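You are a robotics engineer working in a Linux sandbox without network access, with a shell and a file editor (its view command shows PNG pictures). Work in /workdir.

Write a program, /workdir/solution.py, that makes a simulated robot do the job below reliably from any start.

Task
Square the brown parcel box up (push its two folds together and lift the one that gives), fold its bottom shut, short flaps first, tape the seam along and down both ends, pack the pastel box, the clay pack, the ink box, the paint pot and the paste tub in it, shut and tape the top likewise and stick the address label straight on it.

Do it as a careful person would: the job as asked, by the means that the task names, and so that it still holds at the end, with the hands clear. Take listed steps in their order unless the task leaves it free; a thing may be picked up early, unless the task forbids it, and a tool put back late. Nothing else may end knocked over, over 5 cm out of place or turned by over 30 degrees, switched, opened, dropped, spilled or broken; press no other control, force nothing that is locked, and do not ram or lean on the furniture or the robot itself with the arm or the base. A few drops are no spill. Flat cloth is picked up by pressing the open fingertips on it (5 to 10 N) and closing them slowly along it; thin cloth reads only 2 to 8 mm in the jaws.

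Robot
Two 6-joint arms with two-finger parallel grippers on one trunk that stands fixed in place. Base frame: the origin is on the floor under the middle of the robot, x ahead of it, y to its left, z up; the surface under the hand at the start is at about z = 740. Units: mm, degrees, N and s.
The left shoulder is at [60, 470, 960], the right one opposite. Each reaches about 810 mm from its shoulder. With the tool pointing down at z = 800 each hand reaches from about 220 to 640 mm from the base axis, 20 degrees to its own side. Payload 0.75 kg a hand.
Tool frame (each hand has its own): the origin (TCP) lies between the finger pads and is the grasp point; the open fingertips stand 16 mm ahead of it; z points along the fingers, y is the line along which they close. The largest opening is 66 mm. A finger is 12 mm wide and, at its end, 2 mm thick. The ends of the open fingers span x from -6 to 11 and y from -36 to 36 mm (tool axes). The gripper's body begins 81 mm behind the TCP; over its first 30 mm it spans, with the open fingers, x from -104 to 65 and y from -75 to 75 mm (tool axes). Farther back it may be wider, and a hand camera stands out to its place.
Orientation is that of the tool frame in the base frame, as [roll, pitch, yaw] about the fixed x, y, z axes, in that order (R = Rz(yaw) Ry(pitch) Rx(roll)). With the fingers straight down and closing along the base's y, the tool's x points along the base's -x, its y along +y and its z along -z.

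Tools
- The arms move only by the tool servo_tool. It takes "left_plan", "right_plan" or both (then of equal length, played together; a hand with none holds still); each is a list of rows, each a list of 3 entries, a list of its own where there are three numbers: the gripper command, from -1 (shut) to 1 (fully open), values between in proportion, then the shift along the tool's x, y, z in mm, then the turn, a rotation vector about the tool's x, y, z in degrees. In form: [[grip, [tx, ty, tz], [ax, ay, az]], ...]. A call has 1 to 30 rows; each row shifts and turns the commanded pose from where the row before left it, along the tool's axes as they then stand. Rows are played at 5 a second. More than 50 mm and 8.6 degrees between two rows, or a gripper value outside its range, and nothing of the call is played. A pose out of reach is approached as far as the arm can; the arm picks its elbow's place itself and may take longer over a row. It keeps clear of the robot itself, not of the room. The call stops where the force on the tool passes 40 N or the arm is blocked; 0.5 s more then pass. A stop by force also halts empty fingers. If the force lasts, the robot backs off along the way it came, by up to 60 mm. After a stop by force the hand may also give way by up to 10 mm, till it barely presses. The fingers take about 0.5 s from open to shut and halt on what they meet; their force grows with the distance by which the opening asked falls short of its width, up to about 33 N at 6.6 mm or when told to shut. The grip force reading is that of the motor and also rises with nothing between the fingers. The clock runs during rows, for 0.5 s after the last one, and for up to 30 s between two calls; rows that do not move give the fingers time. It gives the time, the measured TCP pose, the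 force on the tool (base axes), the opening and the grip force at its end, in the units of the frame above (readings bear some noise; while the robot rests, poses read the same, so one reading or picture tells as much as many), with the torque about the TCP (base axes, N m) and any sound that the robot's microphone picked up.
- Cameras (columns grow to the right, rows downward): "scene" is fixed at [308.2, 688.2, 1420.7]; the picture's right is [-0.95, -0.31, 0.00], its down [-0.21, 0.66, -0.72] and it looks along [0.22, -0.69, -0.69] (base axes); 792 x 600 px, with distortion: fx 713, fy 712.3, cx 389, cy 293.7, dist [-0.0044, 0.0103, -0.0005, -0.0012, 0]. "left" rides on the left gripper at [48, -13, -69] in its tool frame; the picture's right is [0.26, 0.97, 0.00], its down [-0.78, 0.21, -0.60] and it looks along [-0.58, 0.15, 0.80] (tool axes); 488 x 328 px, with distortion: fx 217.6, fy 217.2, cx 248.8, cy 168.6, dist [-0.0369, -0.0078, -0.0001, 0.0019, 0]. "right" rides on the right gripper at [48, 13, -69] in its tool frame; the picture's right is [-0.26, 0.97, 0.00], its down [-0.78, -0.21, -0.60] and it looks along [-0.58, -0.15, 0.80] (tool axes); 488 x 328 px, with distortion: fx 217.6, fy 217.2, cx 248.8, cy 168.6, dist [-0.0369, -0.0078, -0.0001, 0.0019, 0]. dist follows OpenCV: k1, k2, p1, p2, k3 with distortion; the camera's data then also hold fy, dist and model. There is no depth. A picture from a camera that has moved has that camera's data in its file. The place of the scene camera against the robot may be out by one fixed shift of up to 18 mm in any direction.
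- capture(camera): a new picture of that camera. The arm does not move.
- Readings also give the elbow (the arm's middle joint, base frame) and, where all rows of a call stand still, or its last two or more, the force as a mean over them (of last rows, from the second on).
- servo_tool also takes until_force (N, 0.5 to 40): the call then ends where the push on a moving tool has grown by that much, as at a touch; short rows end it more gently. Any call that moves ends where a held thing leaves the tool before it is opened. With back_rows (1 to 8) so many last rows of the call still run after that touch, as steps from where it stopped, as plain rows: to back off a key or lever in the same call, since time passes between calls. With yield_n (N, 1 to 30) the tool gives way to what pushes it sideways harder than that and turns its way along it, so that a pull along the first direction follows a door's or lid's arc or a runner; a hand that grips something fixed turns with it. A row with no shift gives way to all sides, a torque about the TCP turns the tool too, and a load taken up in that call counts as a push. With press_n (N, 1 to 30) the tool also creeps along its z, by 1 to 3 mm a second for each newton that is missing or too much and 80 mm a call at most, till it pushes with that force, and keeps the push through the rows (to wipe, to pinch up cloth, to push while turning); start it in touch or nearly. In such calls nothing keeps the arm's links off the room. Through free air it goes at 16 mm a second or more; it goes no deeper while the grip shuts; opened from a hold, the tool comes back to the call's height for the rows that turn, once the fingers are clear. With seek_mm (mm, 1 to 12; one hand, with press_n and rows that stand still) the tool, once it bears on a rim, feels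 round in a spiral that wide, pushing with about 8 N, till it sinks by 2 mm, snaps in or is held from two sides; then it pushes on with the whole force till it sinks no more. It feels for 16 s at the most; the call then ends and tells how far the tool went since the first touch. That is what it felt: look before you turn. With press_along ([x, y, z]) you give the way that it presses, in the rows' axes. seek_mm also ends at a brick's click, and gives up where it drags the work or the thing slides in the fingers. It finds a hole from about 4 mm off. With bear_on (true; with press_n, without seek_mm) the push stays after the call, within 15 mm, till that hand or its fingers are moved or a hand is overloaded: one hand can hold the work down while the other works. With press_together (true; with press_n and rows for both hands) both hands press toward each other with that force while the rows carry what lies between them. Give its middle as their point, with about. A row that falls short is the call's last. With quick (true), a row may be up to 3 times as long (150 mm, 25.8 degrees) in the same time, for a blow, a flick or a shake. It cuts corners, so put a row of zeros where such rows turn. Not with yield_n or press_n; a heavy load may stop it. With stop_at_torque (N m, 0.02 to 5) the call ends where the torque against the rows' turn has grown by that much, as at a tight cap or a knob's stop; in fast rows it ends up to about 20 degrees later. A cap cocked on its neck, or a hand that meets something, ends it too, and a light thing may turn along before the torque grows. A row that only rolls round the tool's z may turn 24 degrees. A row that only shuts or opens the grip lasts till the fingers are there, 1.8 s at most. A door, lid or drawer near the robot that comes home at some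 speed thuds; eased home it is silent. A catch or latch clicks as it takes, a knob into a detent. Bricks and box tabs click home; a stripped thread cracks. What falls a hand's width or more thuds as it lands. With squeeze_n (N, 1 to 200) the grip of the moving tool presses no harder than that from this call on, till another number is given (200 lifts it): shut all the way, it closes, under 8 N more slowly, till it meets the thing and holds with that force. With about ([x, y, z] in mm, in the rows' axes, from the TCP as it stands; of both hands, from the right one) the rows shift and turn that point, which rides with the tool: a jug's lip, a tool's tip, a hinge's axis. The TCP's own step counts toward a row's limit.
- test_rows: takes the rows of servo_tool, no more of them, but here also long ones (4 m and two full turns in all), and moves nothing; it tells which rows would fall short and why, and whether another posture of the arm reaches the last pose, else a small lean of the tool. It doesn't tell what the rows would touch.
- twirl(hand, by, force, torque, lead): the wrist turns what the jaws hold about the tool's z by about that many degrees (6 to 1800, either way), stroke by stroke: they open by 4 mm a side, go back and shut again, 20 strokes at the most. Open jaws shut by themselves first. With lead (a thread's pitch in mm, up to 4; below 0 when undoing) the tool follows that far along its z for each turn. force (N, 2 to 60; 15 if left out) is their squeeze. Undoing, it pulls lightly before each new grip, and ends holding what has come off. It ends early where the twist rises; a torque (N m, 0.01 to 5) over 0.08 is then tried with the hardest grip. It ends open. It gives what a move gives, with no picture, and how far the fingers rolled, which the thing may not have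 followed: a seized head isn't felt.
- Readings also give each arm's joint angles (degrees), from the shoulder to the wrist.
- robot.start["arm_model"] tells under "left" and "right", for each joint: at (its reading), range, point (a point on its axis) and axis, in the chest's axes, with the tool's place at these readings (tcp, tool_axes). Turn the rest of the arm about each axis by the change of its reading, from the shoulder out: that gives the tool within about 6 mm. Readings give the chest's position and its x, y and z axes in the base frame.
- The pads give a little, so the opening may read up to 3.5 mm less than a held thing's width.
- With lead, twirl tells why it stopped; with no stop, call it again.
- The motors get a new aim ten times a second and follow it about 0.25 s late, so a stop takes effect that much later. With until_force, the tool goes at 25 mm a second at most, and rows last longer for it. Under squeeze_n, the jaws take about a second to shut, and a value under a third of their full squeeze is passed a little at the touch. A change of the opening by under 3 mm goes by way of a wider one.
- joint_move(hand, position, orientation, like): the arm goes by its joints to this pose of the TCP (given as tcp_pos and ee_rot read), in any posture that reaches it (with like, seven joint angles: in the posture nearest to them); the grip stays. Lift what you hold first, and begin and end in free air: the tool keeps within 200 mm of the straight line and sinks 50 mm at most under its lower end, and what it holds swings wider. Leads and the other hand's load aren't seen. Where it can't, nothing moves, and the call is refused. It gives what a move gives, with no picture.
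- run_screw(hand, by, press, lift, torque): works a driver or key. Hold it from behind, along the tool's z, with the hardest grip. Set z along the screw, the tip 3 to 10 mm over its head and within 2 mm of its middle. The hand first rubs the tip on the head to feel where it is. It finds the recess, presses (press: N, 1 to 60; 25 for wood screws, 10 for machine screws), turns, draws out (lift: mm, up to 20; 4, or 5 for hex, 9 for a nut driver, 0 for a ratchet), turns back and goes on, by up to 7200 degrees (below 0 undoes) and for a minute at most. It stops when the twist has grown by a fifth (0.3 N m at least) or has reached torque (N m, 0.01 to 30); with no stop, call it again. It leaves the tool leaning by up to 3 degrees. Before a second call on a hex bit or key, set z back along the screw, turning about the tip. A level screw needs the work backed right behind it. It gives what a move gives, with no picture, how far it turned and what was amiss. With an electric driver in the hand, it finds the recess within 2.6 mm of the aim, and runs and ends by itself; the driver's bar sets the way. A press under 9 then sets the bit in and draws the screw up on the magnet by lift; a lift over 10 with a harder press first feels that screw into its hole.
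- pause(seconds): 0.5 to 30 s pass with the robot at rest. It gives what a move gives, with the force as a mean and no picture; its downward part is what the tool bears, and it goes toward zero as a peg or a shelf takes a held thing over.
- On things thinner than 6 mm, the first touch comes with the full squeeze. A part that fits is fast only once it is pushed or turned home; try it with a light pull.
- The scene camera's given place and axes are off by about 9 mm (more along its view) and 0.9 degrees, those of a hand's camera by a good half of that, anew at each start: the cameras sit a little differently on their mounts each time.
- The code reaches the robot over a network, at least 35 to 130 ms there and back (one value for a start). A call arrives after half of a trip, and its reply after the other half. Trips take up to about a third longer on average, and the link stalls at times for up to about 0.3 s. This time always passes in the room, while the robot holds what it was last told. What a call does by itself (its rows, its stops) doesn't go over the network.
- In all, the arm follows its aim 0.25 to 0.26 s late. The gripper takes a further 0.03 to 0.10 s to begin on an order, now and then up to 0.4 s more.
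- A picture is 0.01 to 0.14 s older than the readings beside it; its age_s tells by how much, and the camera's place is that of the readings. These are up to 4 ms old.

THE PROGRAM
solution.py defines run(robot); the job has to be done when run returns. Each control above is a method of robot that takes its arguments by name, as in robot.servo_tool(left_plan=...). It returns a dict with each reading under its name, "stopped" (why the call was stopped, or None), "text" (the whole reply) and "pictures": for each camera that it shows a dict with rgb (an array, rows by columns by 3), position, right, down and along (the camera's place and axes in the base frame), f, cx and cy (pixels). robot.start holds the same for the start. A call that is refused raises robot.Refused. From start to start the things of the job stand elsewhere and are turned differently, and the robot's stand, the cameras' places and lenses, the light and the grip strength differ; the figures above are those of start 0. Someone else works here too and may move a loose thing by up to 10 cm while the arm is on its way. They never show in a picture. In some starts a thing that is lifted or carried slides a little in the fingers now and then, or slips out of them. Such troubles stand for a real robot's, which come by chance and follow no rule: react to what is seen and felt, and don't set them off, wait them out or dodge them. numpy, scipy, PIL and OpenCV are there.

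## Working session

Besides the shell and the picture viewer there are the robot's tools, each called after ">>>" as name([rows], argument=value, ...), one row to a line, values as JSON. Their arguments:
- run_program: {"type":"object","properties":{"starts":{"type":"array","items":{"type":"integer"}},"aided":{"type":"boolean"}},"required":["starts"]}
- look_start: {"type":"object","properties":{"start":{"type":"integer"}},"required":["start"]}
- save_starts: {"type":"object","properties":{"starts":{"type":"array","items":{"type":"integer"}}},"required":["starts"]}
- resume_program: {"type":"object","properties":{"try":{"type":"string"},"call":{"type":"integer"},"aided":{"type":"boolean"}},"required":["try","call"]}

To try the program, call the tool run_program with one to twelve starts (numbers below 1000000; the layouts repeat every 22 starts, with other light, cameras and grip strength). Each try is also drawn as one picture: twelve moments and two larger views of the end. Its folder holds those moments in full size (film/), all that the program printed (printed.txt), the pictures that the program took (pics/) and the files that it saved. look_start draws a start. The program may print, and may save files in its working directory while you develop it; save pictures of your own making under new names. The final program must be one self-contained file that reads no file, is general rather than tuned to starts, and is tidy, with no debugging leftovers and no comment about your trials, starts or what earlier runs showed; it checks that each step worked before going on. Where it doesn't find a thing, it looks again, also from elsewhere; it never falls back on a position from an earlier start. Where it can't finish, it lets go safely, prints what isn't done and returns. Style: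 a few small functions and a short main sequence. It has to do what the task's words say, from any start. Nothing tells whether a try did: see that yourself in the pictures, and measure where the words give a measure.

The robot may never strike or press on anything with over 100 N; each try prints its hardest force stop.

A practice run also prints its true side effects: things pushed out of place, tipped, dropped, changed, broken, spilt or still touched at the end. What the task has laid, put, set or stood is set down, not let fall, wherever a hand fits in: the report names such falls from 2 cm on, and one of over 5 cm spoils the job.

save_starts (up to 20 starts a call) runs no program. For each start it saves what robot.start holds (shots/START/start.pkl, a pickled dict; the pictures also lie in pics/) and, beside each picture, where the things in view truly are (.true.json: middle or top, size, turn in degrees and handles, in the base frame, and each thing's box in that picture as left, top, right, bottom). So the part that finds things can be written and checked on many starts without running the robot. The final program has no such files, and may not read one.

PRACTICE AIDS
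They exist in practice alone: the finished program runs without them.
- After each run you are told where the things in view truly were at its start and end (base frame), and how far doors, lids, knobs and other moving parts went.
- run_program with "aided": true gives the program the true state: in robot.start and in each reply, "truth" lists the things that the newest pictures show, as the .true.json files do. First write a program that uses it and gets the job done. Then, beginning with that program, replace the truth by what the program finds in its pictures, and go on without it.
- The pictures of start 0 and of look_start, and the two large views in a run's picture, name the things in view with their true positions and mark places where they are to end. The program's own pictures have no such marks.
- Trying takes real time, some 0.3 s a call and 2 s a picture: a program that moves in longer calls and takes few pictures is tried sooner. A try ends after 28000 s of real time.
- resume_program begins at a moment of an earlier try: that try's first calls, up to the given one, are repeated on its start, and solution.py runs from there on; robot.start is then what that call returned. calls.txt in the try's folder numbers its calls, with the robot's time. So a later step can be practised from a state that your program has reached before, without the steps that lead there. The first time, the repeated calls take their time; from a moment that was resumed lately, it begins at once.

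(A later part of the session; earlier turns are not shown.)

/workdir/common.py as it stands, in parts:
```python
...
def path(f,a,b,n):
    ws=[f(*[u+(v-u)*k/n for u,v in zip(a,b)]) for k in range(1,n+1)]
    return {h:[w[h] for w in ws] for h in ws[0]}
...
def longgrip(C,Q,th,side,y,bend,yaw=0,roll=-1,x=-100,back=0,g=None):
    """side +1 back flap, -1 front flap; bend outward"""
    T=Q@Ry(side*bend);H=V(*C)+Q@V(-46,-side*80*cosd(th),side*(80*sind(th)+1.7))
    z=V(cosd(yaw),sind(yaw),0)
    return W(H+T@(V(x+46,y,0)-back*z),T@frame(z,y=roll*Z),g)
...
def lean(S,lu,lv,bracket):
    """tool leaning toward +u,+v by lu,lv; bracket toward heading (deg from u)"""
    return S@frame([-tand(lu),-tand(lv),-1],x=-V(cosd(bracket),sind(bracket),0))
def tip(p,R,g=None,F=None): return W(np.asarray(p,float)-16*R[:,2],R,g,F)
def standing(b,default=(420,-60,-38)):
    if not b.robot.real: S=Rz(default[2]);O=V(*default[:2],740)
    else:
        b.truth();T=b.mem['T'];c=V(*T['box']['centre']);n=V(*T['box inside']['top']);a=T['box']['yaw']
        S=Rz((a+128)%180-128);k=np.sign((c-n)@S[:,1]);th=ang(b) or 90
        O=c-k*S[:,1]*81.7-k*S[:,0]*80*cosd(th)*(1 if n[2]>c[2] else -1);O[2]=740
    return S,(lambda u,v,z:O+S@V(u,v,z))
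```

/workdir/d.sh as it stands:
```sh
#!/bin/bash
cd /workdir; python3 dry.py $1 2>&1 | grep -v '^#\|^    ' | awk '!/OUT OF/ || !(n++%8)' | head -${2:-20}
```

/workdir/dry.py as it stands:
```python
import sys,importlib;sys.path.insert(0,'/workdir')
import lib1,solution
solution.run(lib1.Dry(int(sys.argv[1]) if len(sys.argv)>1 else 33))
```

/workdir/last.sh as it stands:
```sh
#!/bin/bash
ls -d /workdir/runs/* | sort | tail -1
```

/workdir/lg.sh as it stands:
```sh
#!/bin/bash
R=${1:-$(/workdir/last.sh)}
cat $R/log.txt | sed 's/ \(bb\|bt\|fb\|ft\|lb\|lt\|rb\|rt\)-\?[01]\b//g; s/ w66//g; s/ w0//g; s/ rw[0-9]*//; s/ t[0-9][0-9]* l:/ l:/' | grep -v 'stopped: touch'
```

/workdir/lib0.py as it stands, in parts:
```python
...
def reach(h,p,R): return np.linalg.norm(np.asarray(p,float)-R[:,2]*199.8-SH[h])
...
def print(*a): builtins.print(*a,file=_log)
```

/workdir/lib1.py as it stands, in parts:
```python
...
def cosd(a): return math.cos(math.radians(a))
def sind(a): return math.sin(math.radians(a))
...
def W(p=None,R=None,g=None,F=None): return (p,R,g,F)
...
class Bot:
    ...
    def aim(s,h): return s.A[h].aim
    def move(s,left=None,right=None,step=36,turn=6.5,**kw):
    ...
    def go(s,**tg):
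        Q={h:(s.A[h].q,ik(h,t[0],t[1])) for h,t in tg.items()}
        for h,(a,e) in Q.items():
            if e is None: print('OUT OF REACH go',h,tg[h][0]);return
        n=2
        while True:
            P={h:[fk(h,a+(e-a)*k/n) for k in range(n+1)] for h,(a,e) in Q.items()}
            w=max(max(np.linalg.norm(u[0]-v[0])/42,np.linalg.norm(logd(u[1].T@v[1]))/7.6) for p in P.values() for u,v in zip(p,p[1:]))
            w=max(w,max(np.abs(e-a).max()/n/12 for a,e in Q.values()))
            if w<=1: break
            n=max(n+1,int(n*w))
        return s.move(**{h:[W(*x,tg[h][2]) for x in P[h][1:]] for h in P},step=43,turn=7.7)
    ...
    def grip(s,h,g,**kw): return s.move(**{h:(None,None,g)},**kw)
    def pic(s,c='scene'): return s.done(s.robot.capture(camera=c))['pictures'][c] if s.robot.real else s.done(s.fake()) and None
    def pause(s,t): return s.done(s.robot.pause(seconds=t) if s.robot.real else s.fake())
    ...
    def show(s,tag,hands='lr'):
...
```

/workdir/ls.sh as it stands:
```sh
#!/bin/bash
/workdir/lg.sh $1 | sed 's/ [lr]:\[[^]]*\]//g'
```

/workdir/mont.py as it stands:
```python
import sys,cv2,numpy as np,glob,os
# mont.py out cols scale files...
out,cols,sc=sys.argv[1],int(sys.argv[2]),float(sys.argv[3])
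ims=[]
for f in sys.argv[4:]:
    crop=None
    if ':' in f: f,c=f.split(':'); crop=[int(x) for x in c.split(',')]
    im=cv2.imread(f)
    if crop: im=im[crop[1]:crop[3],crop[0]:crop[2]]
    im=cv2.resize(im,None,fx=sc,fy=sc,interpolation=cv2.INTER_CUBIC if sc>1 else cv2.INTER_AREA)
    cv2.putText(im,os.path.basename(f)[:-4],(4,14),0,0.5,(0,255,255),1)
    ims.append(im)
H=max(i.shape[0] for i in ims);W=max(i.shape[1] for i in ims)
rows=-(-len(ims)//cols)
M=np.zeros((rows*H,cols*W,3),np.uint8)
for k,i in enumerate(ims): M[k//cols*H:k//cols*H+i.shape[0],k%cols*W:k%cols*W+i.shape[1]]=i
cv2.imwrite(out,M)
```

```bash
cd /workdir; ./ls.sh; python3 mont.py v/a.png 3 1 $(ls $(./last.sh)/pics/*_scene.png | tail -5 | sed 's/$/:200,130,620,480/')
```

```text
#80 down e[-1 1 6] F[4 -3 1] w53 e[-2 -1 8] F[1 0 -2] w52 | box[499 -18 866] y142 t90 lw78
[435.3 -71.9 740. ] [ 78.8 -61.6  -0. ]
#85 at e[-1 -1 1] F[1 0 1] e[-1 1 -1] F[8 4 1] | box[499 -18 866] y142 t90 lw78
#86 30 e[-9 -3 5] F[-7 9 1] e[16 -19 5] F[12 1 2] | box[497 -25 866] y141 t90 lb11 lw80 rb18
#87 60 e[-10 -5 10] F[-8 9 4] e[22 -25 17] F[10 0 6] | box[490 -28 866] y145 t90 bb-6 fb-3 lb26 lw80 rb41
#88 90 e[-3 -5 22] F[-3 2 13] e[26 -24 23] F[6 -5 14] | box[492 -25 866] y145 t90 bb-8 fb-7 ft2 lb55 lw83 rb60
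#92 116 e[1 1 1] F[5 -8 2] e[-4 4 1] F[4 4 0] | box[484 -15 866] y144 t90 ft3 lb115 lw87 rb116
#96 short e[-1 0 3] F[1 0 -2] e[0 -2 4] F[-8 -4 -3] | box[486 -18 866] y144 t90 lb65 lw87 rb66
[435. -82. 740.] [ 80.9 -58.8  -0. ]
OUT OF REACH go left [ 508.6   27.7 1053.6]
#100 at e[2 -1 6] F[-1 1 -2] e[0 1 1] F[0 0 -3] | box[402 -82 945] y144 t149 bb-13 fb-2 lb64 lw87 rb65
#101 30 e[-2 -1 6] F[-6 4 -1] e[1 -1 4] F[-3 -3 0] | box[423 -54 945] y144 t139 bb-13 fb-2 lb64 lw87 rb65
#102 60 e[-2 -1 5] F[2 -2 2] e[0 1 6] F[-2 -3 1] | box[428 -48 944] y148 t139 bb-13 fb-2 lb67 lw87 rb65
#103 100 e[7 0 28] F[1 4 17] e[2 4 21] F[-4 -6 17] | box[434 -52 940] y149 t140 bb-13 fb-2 lb68 lt2 lw87 rb65
OUT OF REACH left [ 466.   -31.  1005.2] 606.2462630680805
OUT OF REACH left [ 470.4  -24.9 1033.6] 615.9165132347158
  FELL SHORT: left hand out of reach, approached as far as the arm can: row 4 (row 4: the arm is stretched; short by 28.0 mm and 0.0 degrees)
```

View /workdir/v/a.png

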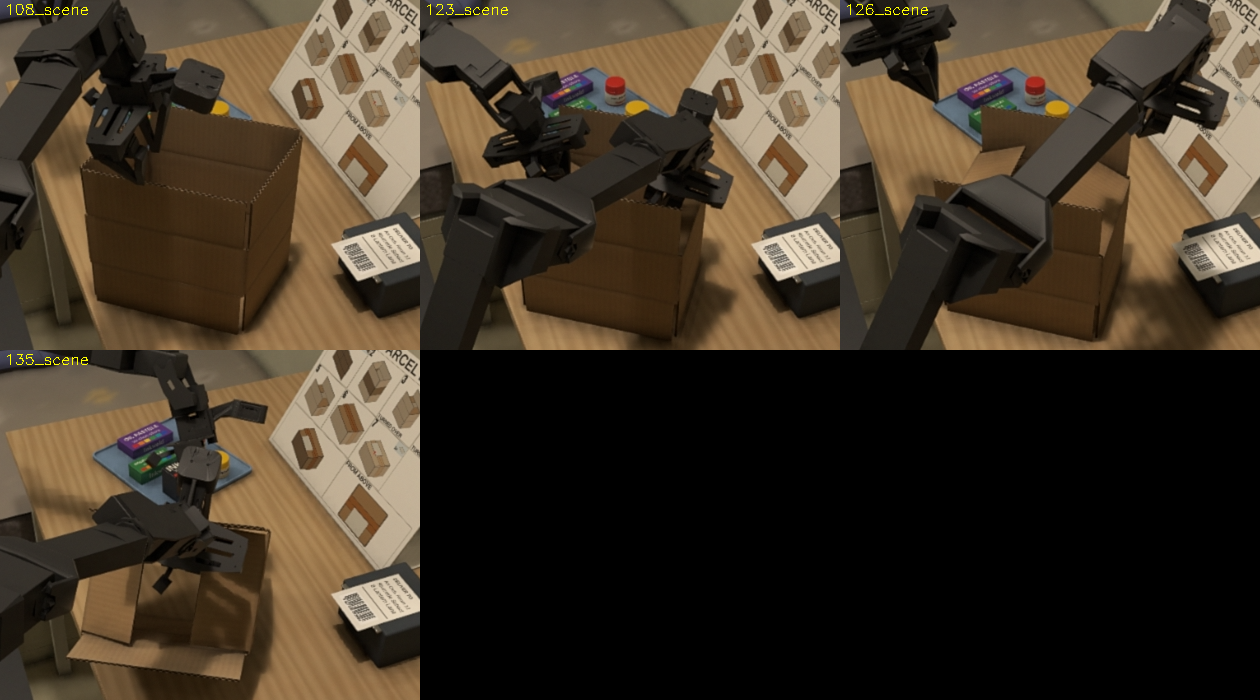

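```bash
cd /workdir; python3 - <<'E'
s=open('lib1.py').read()
s=s.replace("print('OUT OF REACH go',h,tg[h][0]);return","print('OUT OF REACH go',h,tg[h][0],reach(h,*tg[h][:2]));raise RuntimeError('reach')")
open('lib1.py','w').write(s)
E
cat > solution.py <<'E'
import sys,time; sys.path.insert(0,'/workdir')
from common import *
def run(robot):
    b=Bot(robot,('041_start33',81))
    b.pic()
    S,P=standing(b,(435,-72,-38));print(P(0,0,0),S[:,0]*100)
    RL=lean(S,-25,-8,90);RR=lean(S,18,-24,90)
    def short(d,h): return dict(left=tip(P(d-110,5,168+h),RL,-1),right=tip(P(110-d,20,168+h),RR,-1))
    b.move(left=tip(P(-150,5,300),RL,-1),right=tip(P(150,15,270),RR,-1))
    b.move(**short(-30,50));b.show('at')
    for d,h in((0,48),(15,46),(30,44),(45,40),(55,25),(55,0),(48,-25),(35,-35),(25,-45),(18,-50)):
        b.move(**short(d,h),step=8);b.show(f'{d},{h}')
    b.pic()
    b.move(**short(40,30));b.pause(2);b.pic();b.show('short')
E
./d.sh 33; grep -n "^ *8[0-3]\b" runs/041_start33/calls.txt | cut -c1-80
```

```text
[435. -72. 740.] [ 78.8 -61.6  -0. ]
80:80 140.1 s capture
81:81 143.6 s servo_tool
82:82 144.9 s servo_tool
83:83 146.0 s servo_tool
```

```bash
cd /workdir; sed -i "s/('041_start33',81)/('041_start33',82)/" solution.py; ./d.sh 33; tail -n +76 runs/041_start33/calls.txt | head -12
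```

```text
[435. -72. 740.] [ 78.8 -61.6  -0. ]
76 134.4 s servo_tool
77 135.9 s servo_tool
78 138.7 s servo_tool
79 139.9 s servo_tool
80 140.1 s capture
81 143.6 s servo_tool
82 144.9 s servo_tool
83 146.0 s servo_tool
84 147.1 s servo_tool
85 148.2 s servo_tool
86 150.3 s servo_tool
87 151.6 s servo_tool
```

>>> resume_program(try="041_start33", call=82, aided=true)

```text
start 33: the program ran to its end; ended at 166 s after 17 calls; force stops 0; side effects: pc carton left bottom is still touched; pc carton right bottom is still touched; picture: runs/042_start33/film.png
truly, at the start (base frame, mm): brown parcel box middle [465.0, -25.0, 742.0], turned -90.0 degrees; pastel box middle [524.0, 411.0, 757.0], turned 19.0 degrees; brown parcel box inside top [425.0, -25.0, 823.0], turned -90.0 degrees; clay pack middle [508.0, 320.0, 760.0], turned 19.0 degrees; ink box middle [529.0, 243.0, 773.0], turned 19.0 degrees; paint pot middle [607.0, 355.0, 769.0], turned 109.0 degrees; paste tub middle [619.0, 274.0, 764.0], turned 109.0 degrees; address label middle [679.0, -180.0, 815.0], turned -90.0 degrees; goods tray middle [550.0, 335.0, 745.0], turned 19.0 degrees; brown parcel box front bottom flap middle [379.0, -25.0, 742.0], turned to 0.0 degrees (shut 90.0, open 0.0); brown parcel box left bottom flap middle [383.0, 5.0, 748.0], turned to 0.0 degrees (shut 90.0, open 0.0); brown parcel box back bottom flap middle [379.0, -185.0, 751.0], turned to 0.0 degrees (shut 90.0, open 0.0); brown parcel box right bottom flap middle [383.0, -215.0, 745.0], turned to -0.0 degrees (shut 90.0, open 0.0); brown parcel box left wall middle [465.0, 5.0, 748.0], turned to 2.0 degrees (shut 90.0, open 0.0); brown parcel box back wall middle [465.0, -185.0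, 751.0], turned to 178.0 degrees (shut 90.0, open 0.0); brown parcel box right wall middle [465.0, -215.0, 745.0], turned to 2.0 degrees (shut 90.0, open 0.0)
truly, at the end (base frame, mm): brown parcel box middle [482.0, -11.0, 866.0], turned -168.0 degrees; pastel box middle [524.0, 411.0, 757.0], turned 19.0 degrees; brown parcel box inside top [498.0, -91.0, 906.0], turned -168.0 degrees; clay pack middle [508.0, 320.0, 760.0], turned 19.0 degrees; ink box middle [529.0, 243.0, 773.0], turned 19.0 degrees; paint pot middle [607.0, 355.0, 769.0], turned 109.0 degrees; paste tub middle [619.0, 274.0, 764.0], turned 109.0 degrees; address label middle [679.0, -180.0, 815.0], turned -90.0 degrees; brown parcel box left bottom flap middle [539.0, -52.0, 949.0], turned to 1.7 degrees (shut 90.0, open 0.0); brown parcel box right bottom flap middle [322.0, -95.0, 949.0], turned to 1.1 degrees (shut 90.0, open 0.0); brown parcel box front bottom flap middle [482.0, -11.0, 953.0], turned to -0.4 degrees (shut 90.0, open 0.0); brown parcel box left wall middle [540.0, -53.0, 866.0], turned to 37.8 degrees (shut 90.0, open 0.0); brown parcel box back bottom flap middle [379.0, -136.0, 953.0], turned to 0.8 degrees (shut 90.0, open 0.0); brown parcel box right wall middle [321.0, -95.0, 866.0], turned to 37.8 degrees (shut 90.0, open 0.0); brown parcel box back wall middle [379.0, -136.0, 866.0], turned to 142.2 degrees (shut 90.0, open 0.0); brown parcel box left top flap middle [540.0, -53.0, 784.0], turned to -1.2 degrees (shut 90.0, open 0.0)
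truly, parts that move: brown parcel box front bottom flap turns from 90 (shut) to 0 (open) degrees: 0 at the start, -3.8 to 0 on the way, -0.4 at the end; brown parcel box left bottom flap turns from 90 (shut) to 0 (open) degrees: 0 at the start, 0 to 12.7 on the way, 1.7 at the end; brown parcel box back bottom flap turns from 90 (shut) to 0 (open) degrees: 0 at the start, -5.5 to 3.7 on the way, 0.8 at the end; brown parcel box right bottom flap turns from 90 (shut) to 0 (open) degrees: -0 at the start, -1.6 to 13.2 on the way, 1.1 at the end; brown parcel box left wall turns from 90 (shut) to 0 (open) degrees: 2 at the start, 2 to 83.9 on the way, 37.8 at the end; brown parcel box back wall turns from 90 (shut) to 0 (open) degrees: 178 at the start, 96.1 to 178 on the way, 142.2 at the end; brown parcel box right wall turns from 90 (shut) to 0 (open) degrees: 2 at the start, 2 to 83.9 on the way, 37.8 at the end; brown parcel box back top flap turns from 90 (shut) to 0 (open) degrees: 0.8 at the start, -0.8 to 0.8 on the way, -0.2 at the end
```

```bash
cd /workdir; ./ls.sh
```

```text
[435.4 -69.9 740. ] [ 77.7 -62.9  -0. ]
#85 at e[0 -1 7] F[0 0 2] e[-1 0 9] F[11 5 2] | box[500 -17 866] y141 t90 lw78
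#86 048 e[-2 -1 8] F[-3 7 -2] e[4 -5 9] F[10 4 0] | box[500 -17 866] y142 t90 lb2 lw78 rb4
#87 1546 e[-7 -3 8] F[-6 8 0] e[11 -14 10] F[11 2 2] | box[498 -21 866] y143 t90 lb9 lw78 rb13
#88 3044 e[-10 -4 8] F[-6 8 0] e[16 -20 12] F[12 1 1] | box[484 -43 866] y156 t90 bb-4 fb-4 lb13 lw63 rb13
#89 4540 e[-5 -3 9] F[-5 6 -1] e[5 -7 9] F[8 3 1] | box[486 -44 866] y176 t90 bb-2 lb3 lw32 rb3
#90 5525 e[-2 -2 10] F[-5 8 1] e[5 -5 11] F[8 3 1] | box[493 -38 866] y-176 t90 lb2 lw25 rb3
#91 550 e[-1 -2 10] F[0 0 3] e[3 -2 11] F[1 0 2] | box[491 -30 866] y-171 t90 lb2 lw25 rb2
#92 48-25 e[3 -2 10] F[2 -5 6] e[1 4 23] F[-2 -2 14] | box[488 -21 866] y-168 t90 lb2 lw28 rb2
#93 35-35 e[6 -2 17] F[3 -6 3] e[-5 17 32] F[-9 -5 16] | box[487 -15 866] y-170 t90 ft3 lb2 lw30
#94 25-45 e[8 -3 23] F[4 -5 5] e[-8 23 40] F[-10 -3 21] | box[487 -15 866] y-170 t90 bb3 ft3 lw31
#95 18-50 e[8 -4 25] F[2 -4 8] e[-9 26 43] F[-12 -4 23] | box[487 -15 866] y-170 t90 bb4 ft3 lw31 rb-2
#99 short e[-2 -1 9] F[-3 5 -2] e[1 -2 10] F[3 1 -2] | box[482 -11 866] y-168 t90 lb2 lw38
```

```bash
cd /workdir; cat > solution.py <<'E'
import sys,time; sys.path.insert(0,'/workdir')
from common import *
def run(robot):
    b=Bot(robot,('040_start33',81))
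    Q=np.array([-Z,X,-Y]).T;C=V(400,-20,890)
    L=lambda C,Q,bend=8,**k:longgrip(C,Q,90,-1,-80,bend,**k)
    R=lambda C,Q,bend=8,**k:longgrip(C,Q,90,1,-2,bend,yaw=10,**k)
    b.move(left=[L(C,Q,back=70),W(V(320,200,1050))])
    Q=Rz(-38)@Q;C=V(412,-55,885)
    b.move(right=R(C,Q),turn=4);b.move(right=R(C-V(0,0,28),Q),step=8);b.grip('right',.6);b.move(right=R(C,Q,back=60));b.pic();b.show('down')
    S,P=standing(b);print(P(0,0,0),S[:,0]*100)
    RL=lean(S,-30,-8,90);RR=lean(S,28,-24,90)
    def short(a,r=58,off=0,F=0):
        u=110-r*sind(a)+(3.4+off)*cosd(a);z=168+r*cosd(a)+(3.4+off)*sind(a)-5
        return dict(left=tip(P(-u,0,z),RL,-1,S@V(cosd(a),0,-sind(a))*F),right=tip(P(u,0,z),RR,-1,S@V(-cosd(a),0,-sind(a))*F))
    b.go(left=tip(P(-150,0,290),RL,-1),right=tip(P(145,0,265),RR,-1))
    b.move(**short(0,off=20));b.show('at')
    b.move(**short(0,off=0),step=8);b.show(0)
    for a in (10,20,35,50,70,90,110):
        b.move(**short(a,F=4),step=8);b.show(a)
    for a,r in ((125,52),(140,48),(155,45),(170,45)):
        b.move(**short(a,r,F=4),step=8);b.show(a)
    b.pic()
    b.move(**path(short,[170,45],[50,58],6));b.pause(2);b.pic();b.show('short')
E
./d.sh 33
```

```text
[420. -60. 740.] [ 78.8 -61.6  -0. ]
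```

>>> resume_program(try="040_start33", call=81, aided=true)

```text
start 33: the program ran to its end; ended at 196 s after 24 calls; force stops 0; side effects: none; picture: runs/043_start33/film.png
truly, at the start (base frame, mm): brown parcel box middle [465.0, -25.0, 742.0], turned -90.0 degrees; pastel box middle [524.0, 411.0, 757.0], turned 19.0 degrees; brown parcel box inside top [425.0, -25.0, 823.0], turned -90.0 degrees; clay pack middle [508.0, 320.0, 760.0], turned 19.0 degrees; ink box middle [529.0, 243.0, 773.0], turned 19.0 degrees; paint pot middle [607.0, 355.0, 769.0], turned 109.0 degrees; paste tub middle [619.0, 274.0, 764.0], turned 109.0 degrees; address label middle [679.0, -180.0, 815.0], turned -90.0 degrees; goods tray middle [550.0, 335.0, 745.0], turned 19.0 degrees; brown parcel box front bottom flap middle [379.0, -25.0, 742.0], turned to 0.0 degrees (shut 90.0, open 0.0); brown parcel box left bottom flap middle [383.0, 5.0, 748.0], turned to 0.0 degrees (shut 90.0, open 0.0); brown parcel box back bottom flap middle [379.0, -185.0, 751.0], turned to 0.0 degrees (shut 90.0, open 0.0); brown parcel box right bottom flap middle [383.0, -215.0, 745.0], turned to -0.0 degrees (shut 90.0, open 0.0); brown parcel box left wall middle [465.0, 5.0, 748.0], turned to 2.0 degrees (shut 90.0, open 0.0); brown parcel box back wall middle [465.0, -185.0, 751.0], turned to 178.0 degrees (shut 90.0, open 0.0); brown parcel box right wall middle [465.0, -215.0, 745.0], turned to 2.0 degrees (shut 90.0, open 0.0)
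truly, at the end (base frame, mm): brown parcel box middle [498.0, 61.0, 866.0], turned -165.0 degrees; pastel box middle [524.0, 411.0, 757.0], turned 19.0 degrees; clay pack middle [508.0, 320.0, 760.0], turned 19.0 degrees; paint pot middle [607.0, 355.0, 769.0], turned 109.0 degrees; address label middle [679.0, -180.0, 815.0], turned -90.0 degrees; brown parcel box back bottom flap middle [461.0, -97.0, 953.0], turned to 0.7 degrees (shut 90.0, open 0.0); brown parcel box right bottom flap middle [373.0, -47.0, 949.0], turned to 1.2 degrees (shut 90.0, open 0.0); brown parcel box back wall middle [462.0, -98.0, 866.0], turned to 119.1 degrees (shut 90.0, open 0.0); brown parcel box right wall middle [372.0, -47.0, 866.0], turned to 60.9 degrees (shut 90.0, open 0.0); brown parcel box front bottom flap middle [498.0, 62.0, 953.0], turned to -1.2 degrees (shut 90.0, open 0.0); brown parcel box left bottom flap middle [587.0, 11.0, 949.0], turned to 1.1 degrees (shut 90.0, open 0.0); brown parcel box right top flap middle [372.0, -47.0, 784.0], turned to 0.1 degrees (shut 90.0, open 0.0); brown parcel box back top flap middle [461.0, -97.0, 780.0], turned to 1.2 degrees (shut 90.0, open 0.0); brown parcel box front top flap middle [498.0, 61.0, 780.0], turned to -0.3 degrees (shut 90.0, open 0.0); brown parcel box left top flap middle [588.0, 10.0, 784.0], turned to 0.0 degrees (shut 90.0, open 0.0); label feeder middle [705.0, -180.0, 777.0], turned -90.0 degrees
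truly, parts that move: brown parcel box front bottom flap turns from 90 (shut) to 0 (open) degrees: 0 at the start, -9.3 to 0 on the way, -1.2 at the end; brown parcel box left bottom flap turns from 90 (shut) to 0 (open) degrees: 0 at the start, 0 to 10.8 on the way, 1.1 at the end; brown parcel box back bottom flap turns from 90 (shut) to 0 (open) degrees: 0 at the start, -6.2 to 0.7 on the way, 0.7 at the end; brown parcel box right bottom flap turns from 90 (shut) to 0 (open) degrees: -0 at the start, -5.1 to 10.9 on the way, 1.2 at the end; brown parcel box left wall turns from 90 (shut) to 0 (open) degrees: 2 at the start, 2 to 135 on the way, 60.9 at the end; brown parcel box back wall turns from 90 (shut) to 0 (open) degrees: 178 at the start, 45 to 178 on the way, 119.1 at the end; brown parcel box right wall turns from 90 (shut) to 0 (open) degrees: 2 at the start, 2 to 135 on the way, 60.9 at the end; brown parcel box back top flap turns from 90 (shut) to 0 (open) degrees: 0.8 at the start, -1 to 2.7 on the way, 1.2 at the end
```

```bash
cd /workdir; ./ls.sh
```

```text
#87 down e[-2 -1 8] F[2 -2 2] w53 e[-1 -1 8] F[0 1 -3] w53 | box[478 -2 866] y141 t90 lw83 rb-2
[419.2 -59.5 740. ] [ 77.7 -62.9  -0. ]
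#89 at e[-1 0 7] F[0 -2 2] e[0 1 9] F[10 3 0] | box[478 -2 866] y141 t90 lw83 rb-2
#90 0 e[-1 0 7] F[-3 5 -1] e[1 0 9] F[9 2 1] | box[478 -2 866] y141 t90 lw83
#91 10 e[3 -1 8] F[-4 6 0] e[-7 8 12] F[9 2 0] | box[486 2 866] y153 t90 bb-2 fb-2 lb11 lw68 rb11
#92 20 e[6 2 8] F[-3 6 0] e[-13 13 10] F[9 3 0] | box[495 5 866] y170 t90 lb4 lw46 rb4
#93 35 e[4 2 5] F[-3 6 0] e[-11 9 6] F[8 4 1] | box[496 -4 866] y176 t90 lw36 rb3
#94 50 e[2 1 4] F[-3 5 0] e[-10 8 4] F[7 3 -1] | box[496 10 866] y-173 t90 lw35 rb2
#95 70 e[-1 1 2] F[-3 6 0] e[-3 1 3] F[6 1 0] | box[496 44 866] y-161 t90 lw45 rb2
#96 90 e[-3 1 1] F[0 -1 2] e[-1 -4 1] F[1 0 2] | box[499 48 866] y-161 t90 lw48 rb2
#97 110 e[0 -5 20] F[1 -1 17] e[4 -9 0] F[0 0 2] | box[500 44 866] y-161 t90 bt3 lw48
#98 125 e[-6 0 5] F[3 -6 2] e[9 -12 1] F[-3 -2 1] | box[491 50 866] y-163 t90 lw56
#99 140 e[-7 -1 6] F[2 -6 1] e[12 -16 2] F[-3 -2 0] | box[490 50 866] y-164 t90 lw56
#100 155 e[-7 1 1] F[3 -6 -1] e[15 -18 3] F[-6 -2 0] | box[490 50 866] y-164 t90 lw56
#101 170 e[-8 -1 3] F[2 -6 -1] e[16 -19 4] F[-4 -1 1] | box[490 50 866] y-164 t90 lw56
#105 short e[-1 -1 9] F[2 -5 0] e[0 -1 11] F[2 0 -2] | box[498 61 866] y-165 t90 lw61
```

```bash
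cd /workdir; cat >> common.py <<'E'
def pad(p,R,out,g,F=None):
    """outer pad's tip at p; out = outward direction"""
    return W(np.asarray(p,float)-16*R[:,2]-np.sign(R[:,1]@out)*16.5*(g+1)*R[:,1],R,g,F)
E
cat > solution.py <<'E'
import sys,time; sys.path.insert(0,'/workdir')
from common import *
def run(robot):
    b=Bot(robot,('043_start33',87))
    S,P=standing(b);print(P(0,0,0),S[:,0]*100);u_=S[:,0]
    RL=lean(S,-25,-8,90);RR=lean(S,22,-22,90)
    def short(a,r=58,off=0,F=0):
        u=110-r*sind(a)+(3.4+off)*cosd(a);z=168+r*cosd(a)+(3.4+off)*sind(a)-7
        return dict(left=pad(P(-u,0,z),RL,-u_,0,S@V(cosd(a),0,-sind(a))*F),right=pad(P(u,0,z),RR,u_,0,S@V(-cosd(a),0,-sind(a))*F))
    b.go(**short(0,112,off=16))
    b.move(**short(0,off=14));b.show('at')
    b.move(**short(0,off=0),step=8);b.show(0)
    for a in (10,20,35,50,70,90,110):
        b.move(**short(a,F=4),step=8);b.show(a)
    for a,r in ((125,52),(140,48),(155,45),(170,45)):
        b.move(**short(a,r,F=4),step=8);b.show(a)
    b.pic()
    b.move(**path(short,[170,45],[50,58],6));b.pause(2);b.pic();b.show('short')
E
./d.sh 33
```

```text
[420. -60. 740.] [ 78.8 -61.6  -0. ]
  WARN #95 {'arms': (-1, 3)}
  WARN #96 {'arms': (-9, 3)}
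  WARN #97 {'arms': (-9, 0)}
  WARN #98 {'arms': (-5, 0)}
  WARN #103 {'arms': (-2, 5)}
```

>>> resume_program(try="043_start33", call=87, aided=true)

```text
start 33: the program ran to its end; ended at 198 s after 18 calls; force stops 0; side effects: none; picture: runs/044_start33/film.png
truly, at the start (base frame, mm): brown parcel box middle [465.0, -25.0, 742.0], turned -90.0 degrees; pastel box middle [524.0, 411.0, 757.0], turned 19.0 degrees; brown parcel box inside top [425.0, -25.0, 823.0], turned -90.0 degrees; clay pack middle [508.0, 320.0, 760.0], turned 19.0 degrees; ink box middle [529.0, 243.0, 773.0], turned 19.0 degrees; paint pot middle [607.0, 355.0, 769.0], turned 109.0 degrees; paste tub middle [619.0, 274.0, 764.0], turned 109.0 degrees; address label middle [679.0, -180.0, 815.0], turned -90.0 degrees; goods tray middle [550.0, 335.0, 745.0], turned 19.0 degrees; brown parcel box front bottom flap middle [379.0, -25.0, 742.0], turned to 0.0 degrees (shut 90.0, open 0.0); brown parcel box left bottom flap middle [383.0, 5.0, 748.0], turned to 0.0 degrees (shut 90.0, open 0.0); brown parcel box back bottom flap middle [379.0, -185.0, 751.0], turned to 0.0 degrees (shut 90.0, open 0.0); brown parcel box right bottom flap middle [383.0, -215.0, 745.0], turned to -0.0 degrees (shut 90.0, open 0.0); brown parcel box left wall middle [465.0, 5.0, 748.0], turned to 2.0 degrees (shut 90.0, open 0.0); brown parcel box back wall middle [465.0, -185.0, 751.0], turned to 178.0 degrees (shut 90.0, open 0.0); brown parcel box right wall middle [465.0, -215.0, 745.0], turned to 2.0 degrees (shut 90.0, open 0.0)
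truly, at the end (base frame, mm): brown parcel box middle [471.0, -9.0, 866.0], turned 137.0 degrees; pastel box middle [524.0, 411.0, 757.0], turned 19.0 degrees; brown parcel box inside top [415.0, -69.0, 906.0], turned 137.0 degrees; clay pack middle [508.0, 320.0, 760.0], turned 19.0 degrees; paint pot middle [607.0, 355.0, 769.0], turned 109.0 degrees; address label middle [679.0, -180.0, 815.0], turned -90.0 degrees; brown parcel box left bottom flap middle [468.0, -117.0, 918.0], turned to 76.7 degrees (shut 90.0, open 0.0); brown parcel box right bottom flap middle [361.0, -19.0, 919.0], turned to 74.6 degrees (shut 90.0, open 0.0); brown parcel box front bottom flap middle [471.0, -8.0, 953.0], turned to -1.4 degrees (shut 90.0, open 0.0); brown parcel box back bottom flap middle [358.0, -129.0, 953.0], turned to -1.5 degrees (shut 90.0, open 0.0); brown parcel box left wall middle [497.0, -144.0, 866.0], turned to 89.5 degrees (shut 90.0, open 0.0); brown parcel box right wall middle [333.0, 8.0, 866.0], turned to 89.5 degrees (shut 90.0, open 0.0); brown parcel box back wall middle [358.0, -128.0, 866.0], turned to 90.5 degrees (shut 90.0, open 0.0); brown parcel box left top flap middle [497.0, -144.0, 784.0], turned to 0.0 degrees (shut 90.0, open 0.0); brown parcel box right top flap middle [333.0, 8.0, 784.0], turned to 0.1 degrees (shut 90.0, open 0.0); brown parcel box front top flap middle [471.0, -9.0, 780.0], turned to 0.4 degrees (shut 90.0, open 0.0)
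truly, parts that move: brown parcel box front bottom flap turns from 90 (shut) to 0 (open) degrees: 0 at the start, -2.3 to 0 on the way, -1.4 at the end; brown parcel box left bottom flap turns from 90 (shut) to 0 (open) degrees: 0 at the start, 0 to 132.7 on the way, 76.7 at the end; brown parcel box back bottom flap turns from 90 (shut) to 0 (open) degrees: 0 at the start, -6.4 to 0 on the way, -1.5 at the end; brown parcel box right bottom flap turns from 90 (shut) to 0 (open) degrees: -0 at the start, -1.5 to 130.4 on the way, 74.6 at the end; brown parcel box left wall turns from 90 (shut) to 0 (open) degrees: 2 at the start, 2 to 92.2 on the way, 89.5 at the end; brown parcel box back wall turns from 90 (shut) to 0 (open) degrees: 178 at the start, 87.8 to 178 on the way, 90.5 at the end; brown parcel box right wall turns from 90 (shut) to 0 (open) degrees: 2 at the start, 2 to 92.2 on the way, 89.5 at the end; brown parcel box back top flap turns from 90 (shut) to 0 (open) degrees: 0.7 at the start, -1 to 3.4 on the way, 3.4 at the end
```

```bash
cd /workdir; ./ls.sh
```

```text
[419.3 -59.6 740. ] [ 78.8 -61.6  -0. ]
#89 at e[-2 -1 8] F[0 0 2] w33 e[1 -1 6] F[4 2 0] w33 | box[477 -1 866] y142 t90 lw83 rb-2
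#90 0 e[-1 0 7] F[-3 7 -1] w33 e[-1 1 9] F[7 4 1] w33 | box[477 -1 866] y142 t90 lw83
#91 10 e[0 -2 7] F[-6 9 -1] w33 e[-4 2 8] F[11 2 -1] w33 | box[478 -3 867] y140 t90 lb13 lw83 rb14
#92 20 e[-2 -2 6] F[-7 9 -2] w33 e[0 -2 9] F[10 1 2] w33 | box[478 -4 866] y140 t90 lb18 lw83 rb22
#93 35 e[-5 -3 6] F[-7 10 0] w33 e[2 -2 10] F[11 0 4] w33 | box[477 -5 866] y140 t90 bb-2 lb32 lw83 rb37
#94 50 e[-6 -3 6] F[-8 9 2] w33 e[3 -4 11] F[9 0 4] w33 | box[476 -4 866] y139 t90 bb-3 fb-2 lb46 lw85 rb50
  WARN #95 {'arms': (-1, 3)}
#95 70 e[-3 -3 6] F[-6 9 2] w33 e[4 -6 12] F[5 0 5] w33 | box[476 -4 866] y139 t90 bb-2 fb-2 lb67 lw87 rb70
  WARN #96 {'arms': (-9, 3)}
#96 90 e[-3 -1 12] F[-3 3 12] w33 e[6 -5 18] F[1 -2 18] w32 | box[476 -3 866] y139 t90 bb-4 fb-2 lb82 lw87 rb84
  WARN #97 {'arms': (-9, 0)}
#97 110 e[-6 -2 4] F[-1 0 3] w32 e[4 -4 7] F[2 3 6] w32 | box[472 -6 866] y139 t90 bb-6 bt3 fb-2 lb115 lw88 rb114
  WARN #98 {'arms': (-5, 0)}
#98 125 e[-3 -1 7] F[6 -10 1] w32 e[0 0 4] F[-5 0 3] w32 | box[469 -4 866] y139 t90 bb-5 lb130 lw89 rb126
#99 140 e[2 0 13] F[10 -13 3] w31 e[-5 10 11] F[-8 3 8] w31 | box[469 0 866] y139 t90 bb-5 ft2 lb132 lw90 rb130
#100 155 e[10 -1 21] F[14 -16 6] w30 e[-13 19 16] F[-13 4 11] w31 | box[469 4 866] y139 t90 bb-5 ft3 lb132 lw91 rb130
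#101 170 e[16 -2 28] F[16 -17 7] w30 e[-21 29 21] F[-13 6 13] w30 | box[468 10 866] y139 t90 bb-6 ft4 lb133 lw92 rb129
  WARN #103 {'arms': (-2, 5)}
#105 short e[-1 0 10] F[4 -7 0] w33 e[0 -2 10] F[2 1 -2] w33 | box[471 -9 866] y137 t90 bb-2 lb77 lw90 rb75
```

```bash
cd /workdir; cat > solution.py <<'E'
import sys,time; sys.path.insert(0,'/workdir')
from common import *
def run(robot):
    b=Bot(robot,('044_start33',105))
    S,P=standing(b,(415,-69,-43));print(P(0,0,0),S[:,0]*100);u_=S[:,0]
    b.move(left=tip(P(-100,0,290),b.aim('left')[1],-1),right=tip(P(100,-10,290),b.aim('right')[1],-1))
    RL=lean(S,-25,27,10);RR=lean(S,5,-38,90)
    def long(a,r=55,off=0,F=0):
        v=80-r*sind(a)+(3.4+off)*cosd(a);z=172+r*cosd(a)+(3.4+off)*sind(a)-7
        return dict(left=tip(P(0,v,z),RL,-1,S@V(0,-cosd(a),-sind(a))*F),right=tip(P(0,-v,z),RR,-1,S@V(0,cosd(a),-sind(a))*F))
    b.go(left=tip(P(-10,115,280),RL,-1),right=tip(P(0,-115,280),RR,-1))
    b.move(**long(0,off=25));b.show('at')
    b.move(**long(0),step=8);b.show(0)
    for a in (10,20,35,50,70,90):
        b.move(**long(a,F=5),step=8);b.show(a)
    b.pic()
    b.move(left=tip(P(0,50,270),RL,F=0*Z),right=tip(P(0,-50,270),RR,F=0*Z));b.pic();b.show('long')
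E
./d.sh 33
```

```text
[415. -69. 740.] [ 73.1 -68.2  -0. ]
```

>>> resume_program(try="044_start33", call=105, aided=true)

```text
start 33: the program ran to its end; ended at 218 s after 13 calls; force stops 0; side effects: pc carton back is still touched; pc carton back bottom is still touched; pc carton front bottom is still touched; picture: runs/045_start33/film.png
truly, at the start (base frame, mm): brown parcel box middle [465.0, -25.0, 742.0], turned -90.0 degrees; pastel box middle [524.0, 411.0, 757.0], turned 19.0 degrees; brown parcel box inside top [425.0, -25.0, 823.0], turned -90.0 degrees; clay pack middle [508.0, 320.0, 760.0], turned 19.0 degrees; ink box middle [529.0, 243.0, 773.0], turned 19.0 degrees; paint pot middle [607.0, 355.0, 769.0], turned 109.0 degrees; paste tub middle [619.0, 274.0, 764.0], turned 109.0 degrees; address label middle [679.0, -180.0, 815.0], turned -90.0 degrees; goods tray middle [550.0, 335.0, 745.0], turned 19.0 degrees; brown parcel box front bottom flap middle [379.0, -25.0, 742.0], turned to 0.0 degrees (shut 90.0, open 0.0); brown parcel box left bottom flap middle [383.0, 5.0, 748.0], turned to 0.0 degrees (shut 90.0, open 0.0); brown parcel box back bottom flap middle [379.0, -185.0, 751.0], turned to 0.0 degrees (shut 90.0, open 0.0); brown parcel box right bottom flap middle [383.0, -215.0, 745.0], turned to -0.0 degrees (shut 90.0, open 0.0); brown parcel box left wall middle [465.0, 5.0, 748.0], turned to 2.0 degrees (shut 90.0, open 0.0); brown parcel box back wall middle [465.0, -185.0, 751.0], turned to 178.0 degrees (shut 90.0, open 0.0); brown parcel box right wall middle [465.0, -215.0, 745.0], turned to 2.0 degrees (shut 90.0, open 0.0)
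truly, at the end (base frame, mm): brown parcel box middle [488.0, 11.0, 955.0], turned 136.0 degrees; pastel box middle [524.0, 411.0, 757.0], turned 19.0 degrees; clay pack middle [508.0, 320.0, 760.0], turned 19.0 degrees; ink box middle [529.0, 243.0, 773.0], turned 19.0 degrees; paint pot middle [607.0, 355.0, 769.0], turned 109.0 degrees; paste tub middle [619.0, 274.0, 764.0], turned 109.0 degrees; address label middle [679.0, -180.0, 815.0], turned -90.0 degrees; brown parcel box front bottom flap middle [477.0, 16.0, 1040.0], turned to 10.0 degrees (shut 90.0, open 0.0); brown parcel box back bottom flap middle [368.0, -95.0, 1045.0], turned to 1.5 degrees (shut 90.0, open 0.0); brown parcel box back wall middle [375.0, -106.0, 960.0], turned to 90.3 degrees (shut 90.0, open 0.0); brown parcel box left bottom flap middle [479.0, -91.0, 1018.0], turned to 76.6 degrees (shut 90.0, open 0.0); brown parcel box right bottom flap middle [375.0, 8.0, 1000.0], turned to 74.2 degrees (shut 90.0, open 0.0); brown parcel box back top flap middle [380.0, -118.0, 875.0], turned to -2.8 degrees (shut 90.0, open 0.0); brown parcel box left wall middle [512.0, -124.0, 973.0], turned to 89.7 degrees (shut 90.0, open 0.0); brown parcel box right wall middle [351.0, 29.0, 942.0], turned to 89.7 degrees (shut 90.0, open 0.0); brown parcel box front top flap middle [493.0, -2.0, 870.0], turned to 5.3 degrees (shut 90.0, open 0.0)
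truly, parts that move: brown parcel box front bottom flap turns from 90 (shut) to 0 (open) degrees: 0 at the start, -2.2 to 10.4 on the way, 10 at the end; brown parcel box left bottom flap turns from 90 (shut) to 0 (open) degrees: 0 at the start, 0 to 132.7 on the way, 76.6 at the end; brown parcel box back bottom flap turns from 90 (shut) to 0 (open) degrees: 0 at the start, -6.3 to 9.5 on the way, 1.5 at the end; brown parcel box right bottom flap turns from 90 (shut) to 0 (open) degrees: -0 at the start, -1.5 to 130.9 on the way, 74.2 at the end; brown parcel box left wall turns from 90 (shut) to 0 (open) degrees: 2 at the start, 2 to 92.3 on the way, 89.7 at the end; brown parcel box back wall turns from 90 (shut) to 0 (open) degrees: 178 at the start, 87.6 to 178 on the way, 90.3 at the end; brown parcel box right wall turns from 90 (shut) to 0 (open) degrees: 2 at the start, 2 to 92.4 on the way, 89.7 at the end; brown parcel box back top flap turns from 90 (shut) to 0 (open) degrees: -0.5 at the start, -10.9 to 1.6 on the way, -2.8 at the end
```

```bash
cd /workdir; ./ls.sh; python3 mont.py v/a.png 2 1.3 $(ls $(./last.sh)/pics/*_scene.png | tail -2 | sed 's/$/:200,130,620,480/')
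```

```text
[415.  -67.5 740. ] [ 73.1 -68.2  -0. ]
#108 at e[-1 -1 11] F[1 0 2] e[-2 -3 7] F[-1 1 2] | box[471 -8 866] y137 t90 bb-2 bt2 lb76 lw90 rb74
#109 0 e[1 1 11] F[8 -6 1] e[-1 -2 5] F[-2 -3 -1] | box[470 -9 866] y138 t90 bt2 lb76 lw88 rb74
#110 10 e[2 2 12] F[14 0 3] e[-1 -2 5] F[-8 -10 0] | box[470 -6 866] y137 t90 bb9 fb10 lb77 lw90 rb74
#111 20 e[15 13 13] F[12 6 3] e[-1 -3 7] F[-11 -14 7] | box[477 -1 866] y136 t90 bb9 bt-4 fb10 lb77 lw90 rb74
#112 35 e[35 30 16] F[15 9 9] e[0 -3 11] F[-15 -18 11] | box[487 7 865] y136 t90 bb10 bt-11 fb10 lb77 lw90 rb75
  stopped: stopped in row 2 (left hand): the arm was blocked; the commanded pose is now the measured one
#113 50 e[0 0 0] F[1 1 -1] e[0 0 0] F[-1 -1 1] | box[495 16 865] y137 t90 bb8 bt-4 fb5 lb76 lw90 rb75
  stopped: stopped in row 12 (left hand): the arm was blocked; the commanded pose is now the measured one
#114 70 e[0 0 0] F[-4 4 -2] e[0 0 0] F[-1 0 0] | box[501 28 866] y139 t90 bb3 fb4 lb76 lw88 rb74
  stopped: stopped in row 14 (left hand): the arm was blocked; the commanded pose is now the measured one
#115 90 e[0 0 0] F[-1 2 -1] e[0 0 0] F[-1 -2 2] | box[502 31 866] y137 t90 bb2 bt-2 fb5 lb76 lw90 rb74
#118 long e[44 41 18] F[6 8 -2] e[-5 -3 -1] F[-8 -7 -5] | box[488 11 955] y136 t88 bb2 bt-3 fb10 lb77 lw90 rb74
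```

View /workdir/v/a.png

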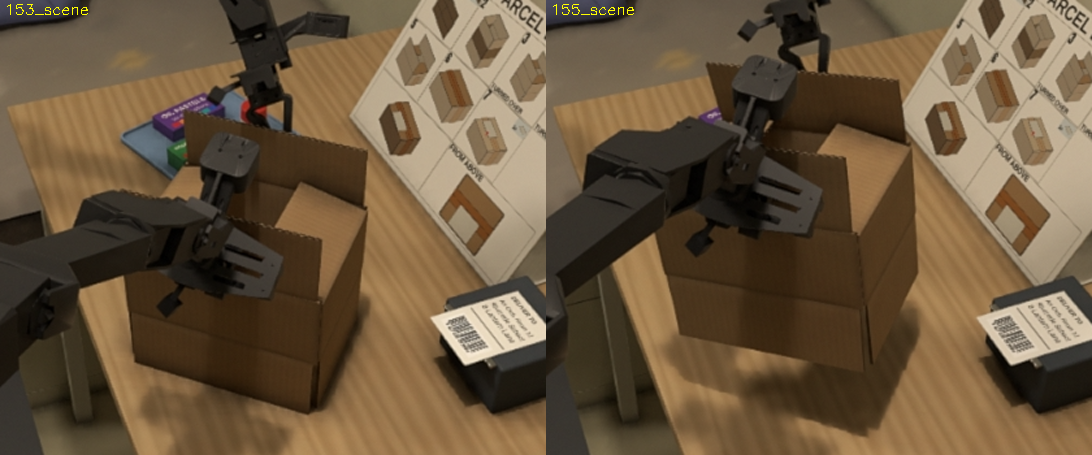

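```bash
cd /workdir; cat > solution.py <<'E'
import sys,time; sys.path.insert(0,'/workdir')
from common import *
def run(robot):
    b=Bot(robot,('044_start33',99))
    S,P=standing(b,(415,-69,-41));print(P(0,0,0),S[:,0]*100);u_=S[:,0]
    RL=b.aim('left')[1];RR=b.aim('right')[1]
    def short(a,r=50,off=0,F=0):
        u=110-r*sind(a)+(3.4+off)*cosd(a);z=168+r*cosd(a)+(3.4+off)*sind(a)-7
        return dict(left=pad(P(-u,0,z),RL,-u_,0,S@V(cosd(a),0,-sind(a))*F),right=pad(P(u,0,z),RR,u_,0,S@V(-cosd(a),0,-sind(a))*F))
    b.pause(30);b.pause(30);b.show('held')
    b.move(**path(short,[140],[55],4));b.show('rel');b.pause(5);b.show('rel')
    for i in range(3): b.move(**path(short,[55,50,0,0],[140,48,0,4],6));b.show('in');b.move(**path(short,[140],[55],4));b.show('rel')
    b.move(left=tip(P(-100,0,290),RL,-1),right=tip(P(100,-10,290),RR,-1));b.pic();b.show('x')
E
./d.sh 33
```

```text
[415. -69. 740.] [ 75.5 -65.6  -0. ]
```

>>> resume_program(try="044_start33", call=99, aided=true)

```text
start 33: the program ran to its end; ended at 272 s after 12 calls; force stops 0; side effects: none; picture: runs/046_start33/film.png
truly, at the start (base frame, mm): brown parcel box middle [465.0, -25.0, 742.0], turned -90.0 degrees; pastel box middle [524.0, 411.0, 757.0], turned 19.0 degrees; brown parcel box inside top [425.0, -25.0, 823.0], turned -90.0 degrees; clay pack middle [508.0, 320.0, 760.0], turned 19.0 degrees; ink box middle [529.0, 243.0, 773.0], turned 19.0 degrees; paint pot middle [607.0, 355.0, 769.0], turned 109.0 degrees; paste tub middle [619.0, 274.0, 764.0], turned 109.0 degrees; address label middle [679.0, -180.0, 815.0], turned -90.0 degrees; goods tray middle [550.0, 335.0, 745.0], turned 19.0 degrees; brown parcel box front bottom flap middle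 [379.0, -25.0, 742.0], turned to 0.0 degrees (shut 90.0, open 0.0); brown parcel box left bottom flap middle [383.0, 5.0, 748.0], turned to 0.0 degrees (shut 90.0, open 0.0); brown parcel box back bottom flap middle [379.0, -185.0, 751.0], turned to 0.0 degrees (shut 90.0, open 0.0); brown parcel box right bottom flap middle [383.0, -215.0, 745.0], turned to -0.0 degrees (shut 90.0, open 0.0); brown parcel box left wall middle [465.0, 5.0, 748.0], turned to 2.0 degrees (shut 90.0, open 0.0); brown parcel box back wall middle [465.0, -185.0, 751.0], turned to 178.0 degrees (shut 90.0, open 0.0); brown parcel box right wall middle [465.0, -215.0, 745.0], turned to 2.0 degrees (shut 90.0, open 0.0)
truly, at the end (base frame, mm): brown parcel box middle [472.0, -18.0, 866.0], turned 134.0 degrees; pastel box middle [524.0, 411.0, 757.0], turned 19.0 degrees; brown parcel box inside top [414.0, -75.0, 906.0], turned 134.0 degrees; clay pack middle [508.0, 320.0, 760.0], turned 19.0 degrees; ink box middle [529.0, 243.0, 773.0], turned 19.0 degrees; paint pot middle [607.0, 355.0, 769.0], turned 109.0 degrees; paste tub middle [619.0, 274.0, 764.0], turned 109.0 degrees; address label middle [679.0, -180.0, 815.0], turned -90.0 degrees; brown parcel box left bottom flap middle [463.0, -123.0, 916.0], turned to 79.7 degrees (shut 90.0, open 0.0); brown parcel box right bottom flap middle [360.0, -22.0, 916.0], turned to 78.8 degrees (shut 90.0, open 0.0); brown parcel box front bottom flap middle [473.0, -17.0, 953.0], turned to -1.3 degrees (shut 90.0, open 0.0); brown parcel box back bottom flap middle [350.0, -129.0, 953.0], turned to -1.5 degrees (shut 90.0, open 0.0); brown parcel box left wall middle [490.0, -153.0, 866.0], turned to 87.9 degrees (shut 90.0, open 0.0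); brown parcel box right wall middle [333.0, 7.0, 866.0], turned to 87.9 degrees (shut 90.0, open 0.0); brown parcel box back wall middle [351.0, -128.0, 866.0], turned to 92.1 degrees (shut 90.0, open 0.0); brown parcel box left top flap middle [490.0, -153.0, 784.0], turned to -0.0 degrees (shut 90.0, open 0.0)
truly, parts that move: brown parcel box front bottom flap turns from 90 (shut) to 0 (open) degrees: 0 at the start, -2.2 to 0 on the way, -1.3 at the end; brown parcel box left bottom flap turns from 90 (shut) to 0 (open) degrees: 0 at the start, 0 to 131.7 on the way, 79.7 at the end; brown parcel box back bottom flap turns from 90 (shut) to 0 (open) degrees: 0 at the start, -6.3 to 0 on the way, -1.5 at the end; brown parcel box right bottom flap turns from 90 (shut) to 0 (open) degrees: -0 at the start, -1.5 to 130.9 on the way, 78.8 at the end; brown parcel box left wall turns from 90 (shut) to 0 (open) degrees: 2 at the start, 2 to 90.1 on the way, 87.9 at the end; brown parcel box back wall turns from 90 (shut) to 0 (open) degrees: 178 at the start, 89.9 to 178 on the way, 92.1 at the end; brown parcel box right wall turns from 90 (shut) to 0 (open) degrees: 2 at the start, 2 to 90.1 on the way, 87.9 at the end; brown parcel box back top flap turns from 90 (shut) to 0 (open) degrees: -0.5 at the start, -0.5 to -0.5 on the way, -0.5 at the end
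```

```bash
cd /workdir; ./ls.sh
```

```text
[414.5 -62.8 740. ] [ 75.5 -65.6  -0. ]
#101 held e[0 2 16] F[4 -4 1] w32 e[-4 10 11] F[-6 4 10] w31 | box[469 0 866] y139 t90 bb-4 lb132 lw90 rb131
#102 rel e[1 -1 9] F[4 -7 0] w33 e[-1 -1 8] F[1 0 -3] w32 | box[471 -16 866] y135 t90 bb-2 lb80 lw89 rb79
#103 rel e[0 0 10] F[3 -6 0] w33 e[-1 0 11] F[0 1 -2] w32 | box[471 -16 866] y135 t90 bb-2 lb80 lw89 rb79
#104 in e[4 -2 18] F[10 -13 4] w31 e[-2 3 13] F[-9 2 11] w31 | box[471 -15 866] y135 t90 bb-2 lb131 lw89 rb130
#105 rel e[0 -1 9] F[4 -6 -1] w33 e[0 -1 9] F[0 0 -2] w33 | box[472 -17 866] y135 t90 bb-2 lb80 lw89 rb79
#106 in e[3 -1 18] F[11 -14 4] w30 e[-1 4 13] F[-8 1 12] w31 | box[473 -15 866] y135 t90 bb-2 lb130 lw88 rb130
#107 rel e[1 -1 8] F[3 -8 -1] w33 e[0 0 8] F[1 0 -3] w33 | box[472 -17 866] y135 t90 bb-2 lb80 lw88 rb79
#108 in e[5 -2 17] F[10 -12 4] w31 e[-1 2 14] F[-6 3 14] w31 | box[474 -16 866] y135 t90 bb-2 lb130 lw88 rb130
#109 rel e[2 -2 10] F[4 -8 1] w33 e[0 0 7] F[0 1 -2] w32 | box[472 -18 866] y134 t90 bb-2 lb80 lw88 rb79
#111 x e[0 0 9] F[0 -2 -1] e[-1 -3 8] F[-6 -3 -2] | box[472 -18 866] y134 t90 bb-2 lb80 lw88 rb79
```

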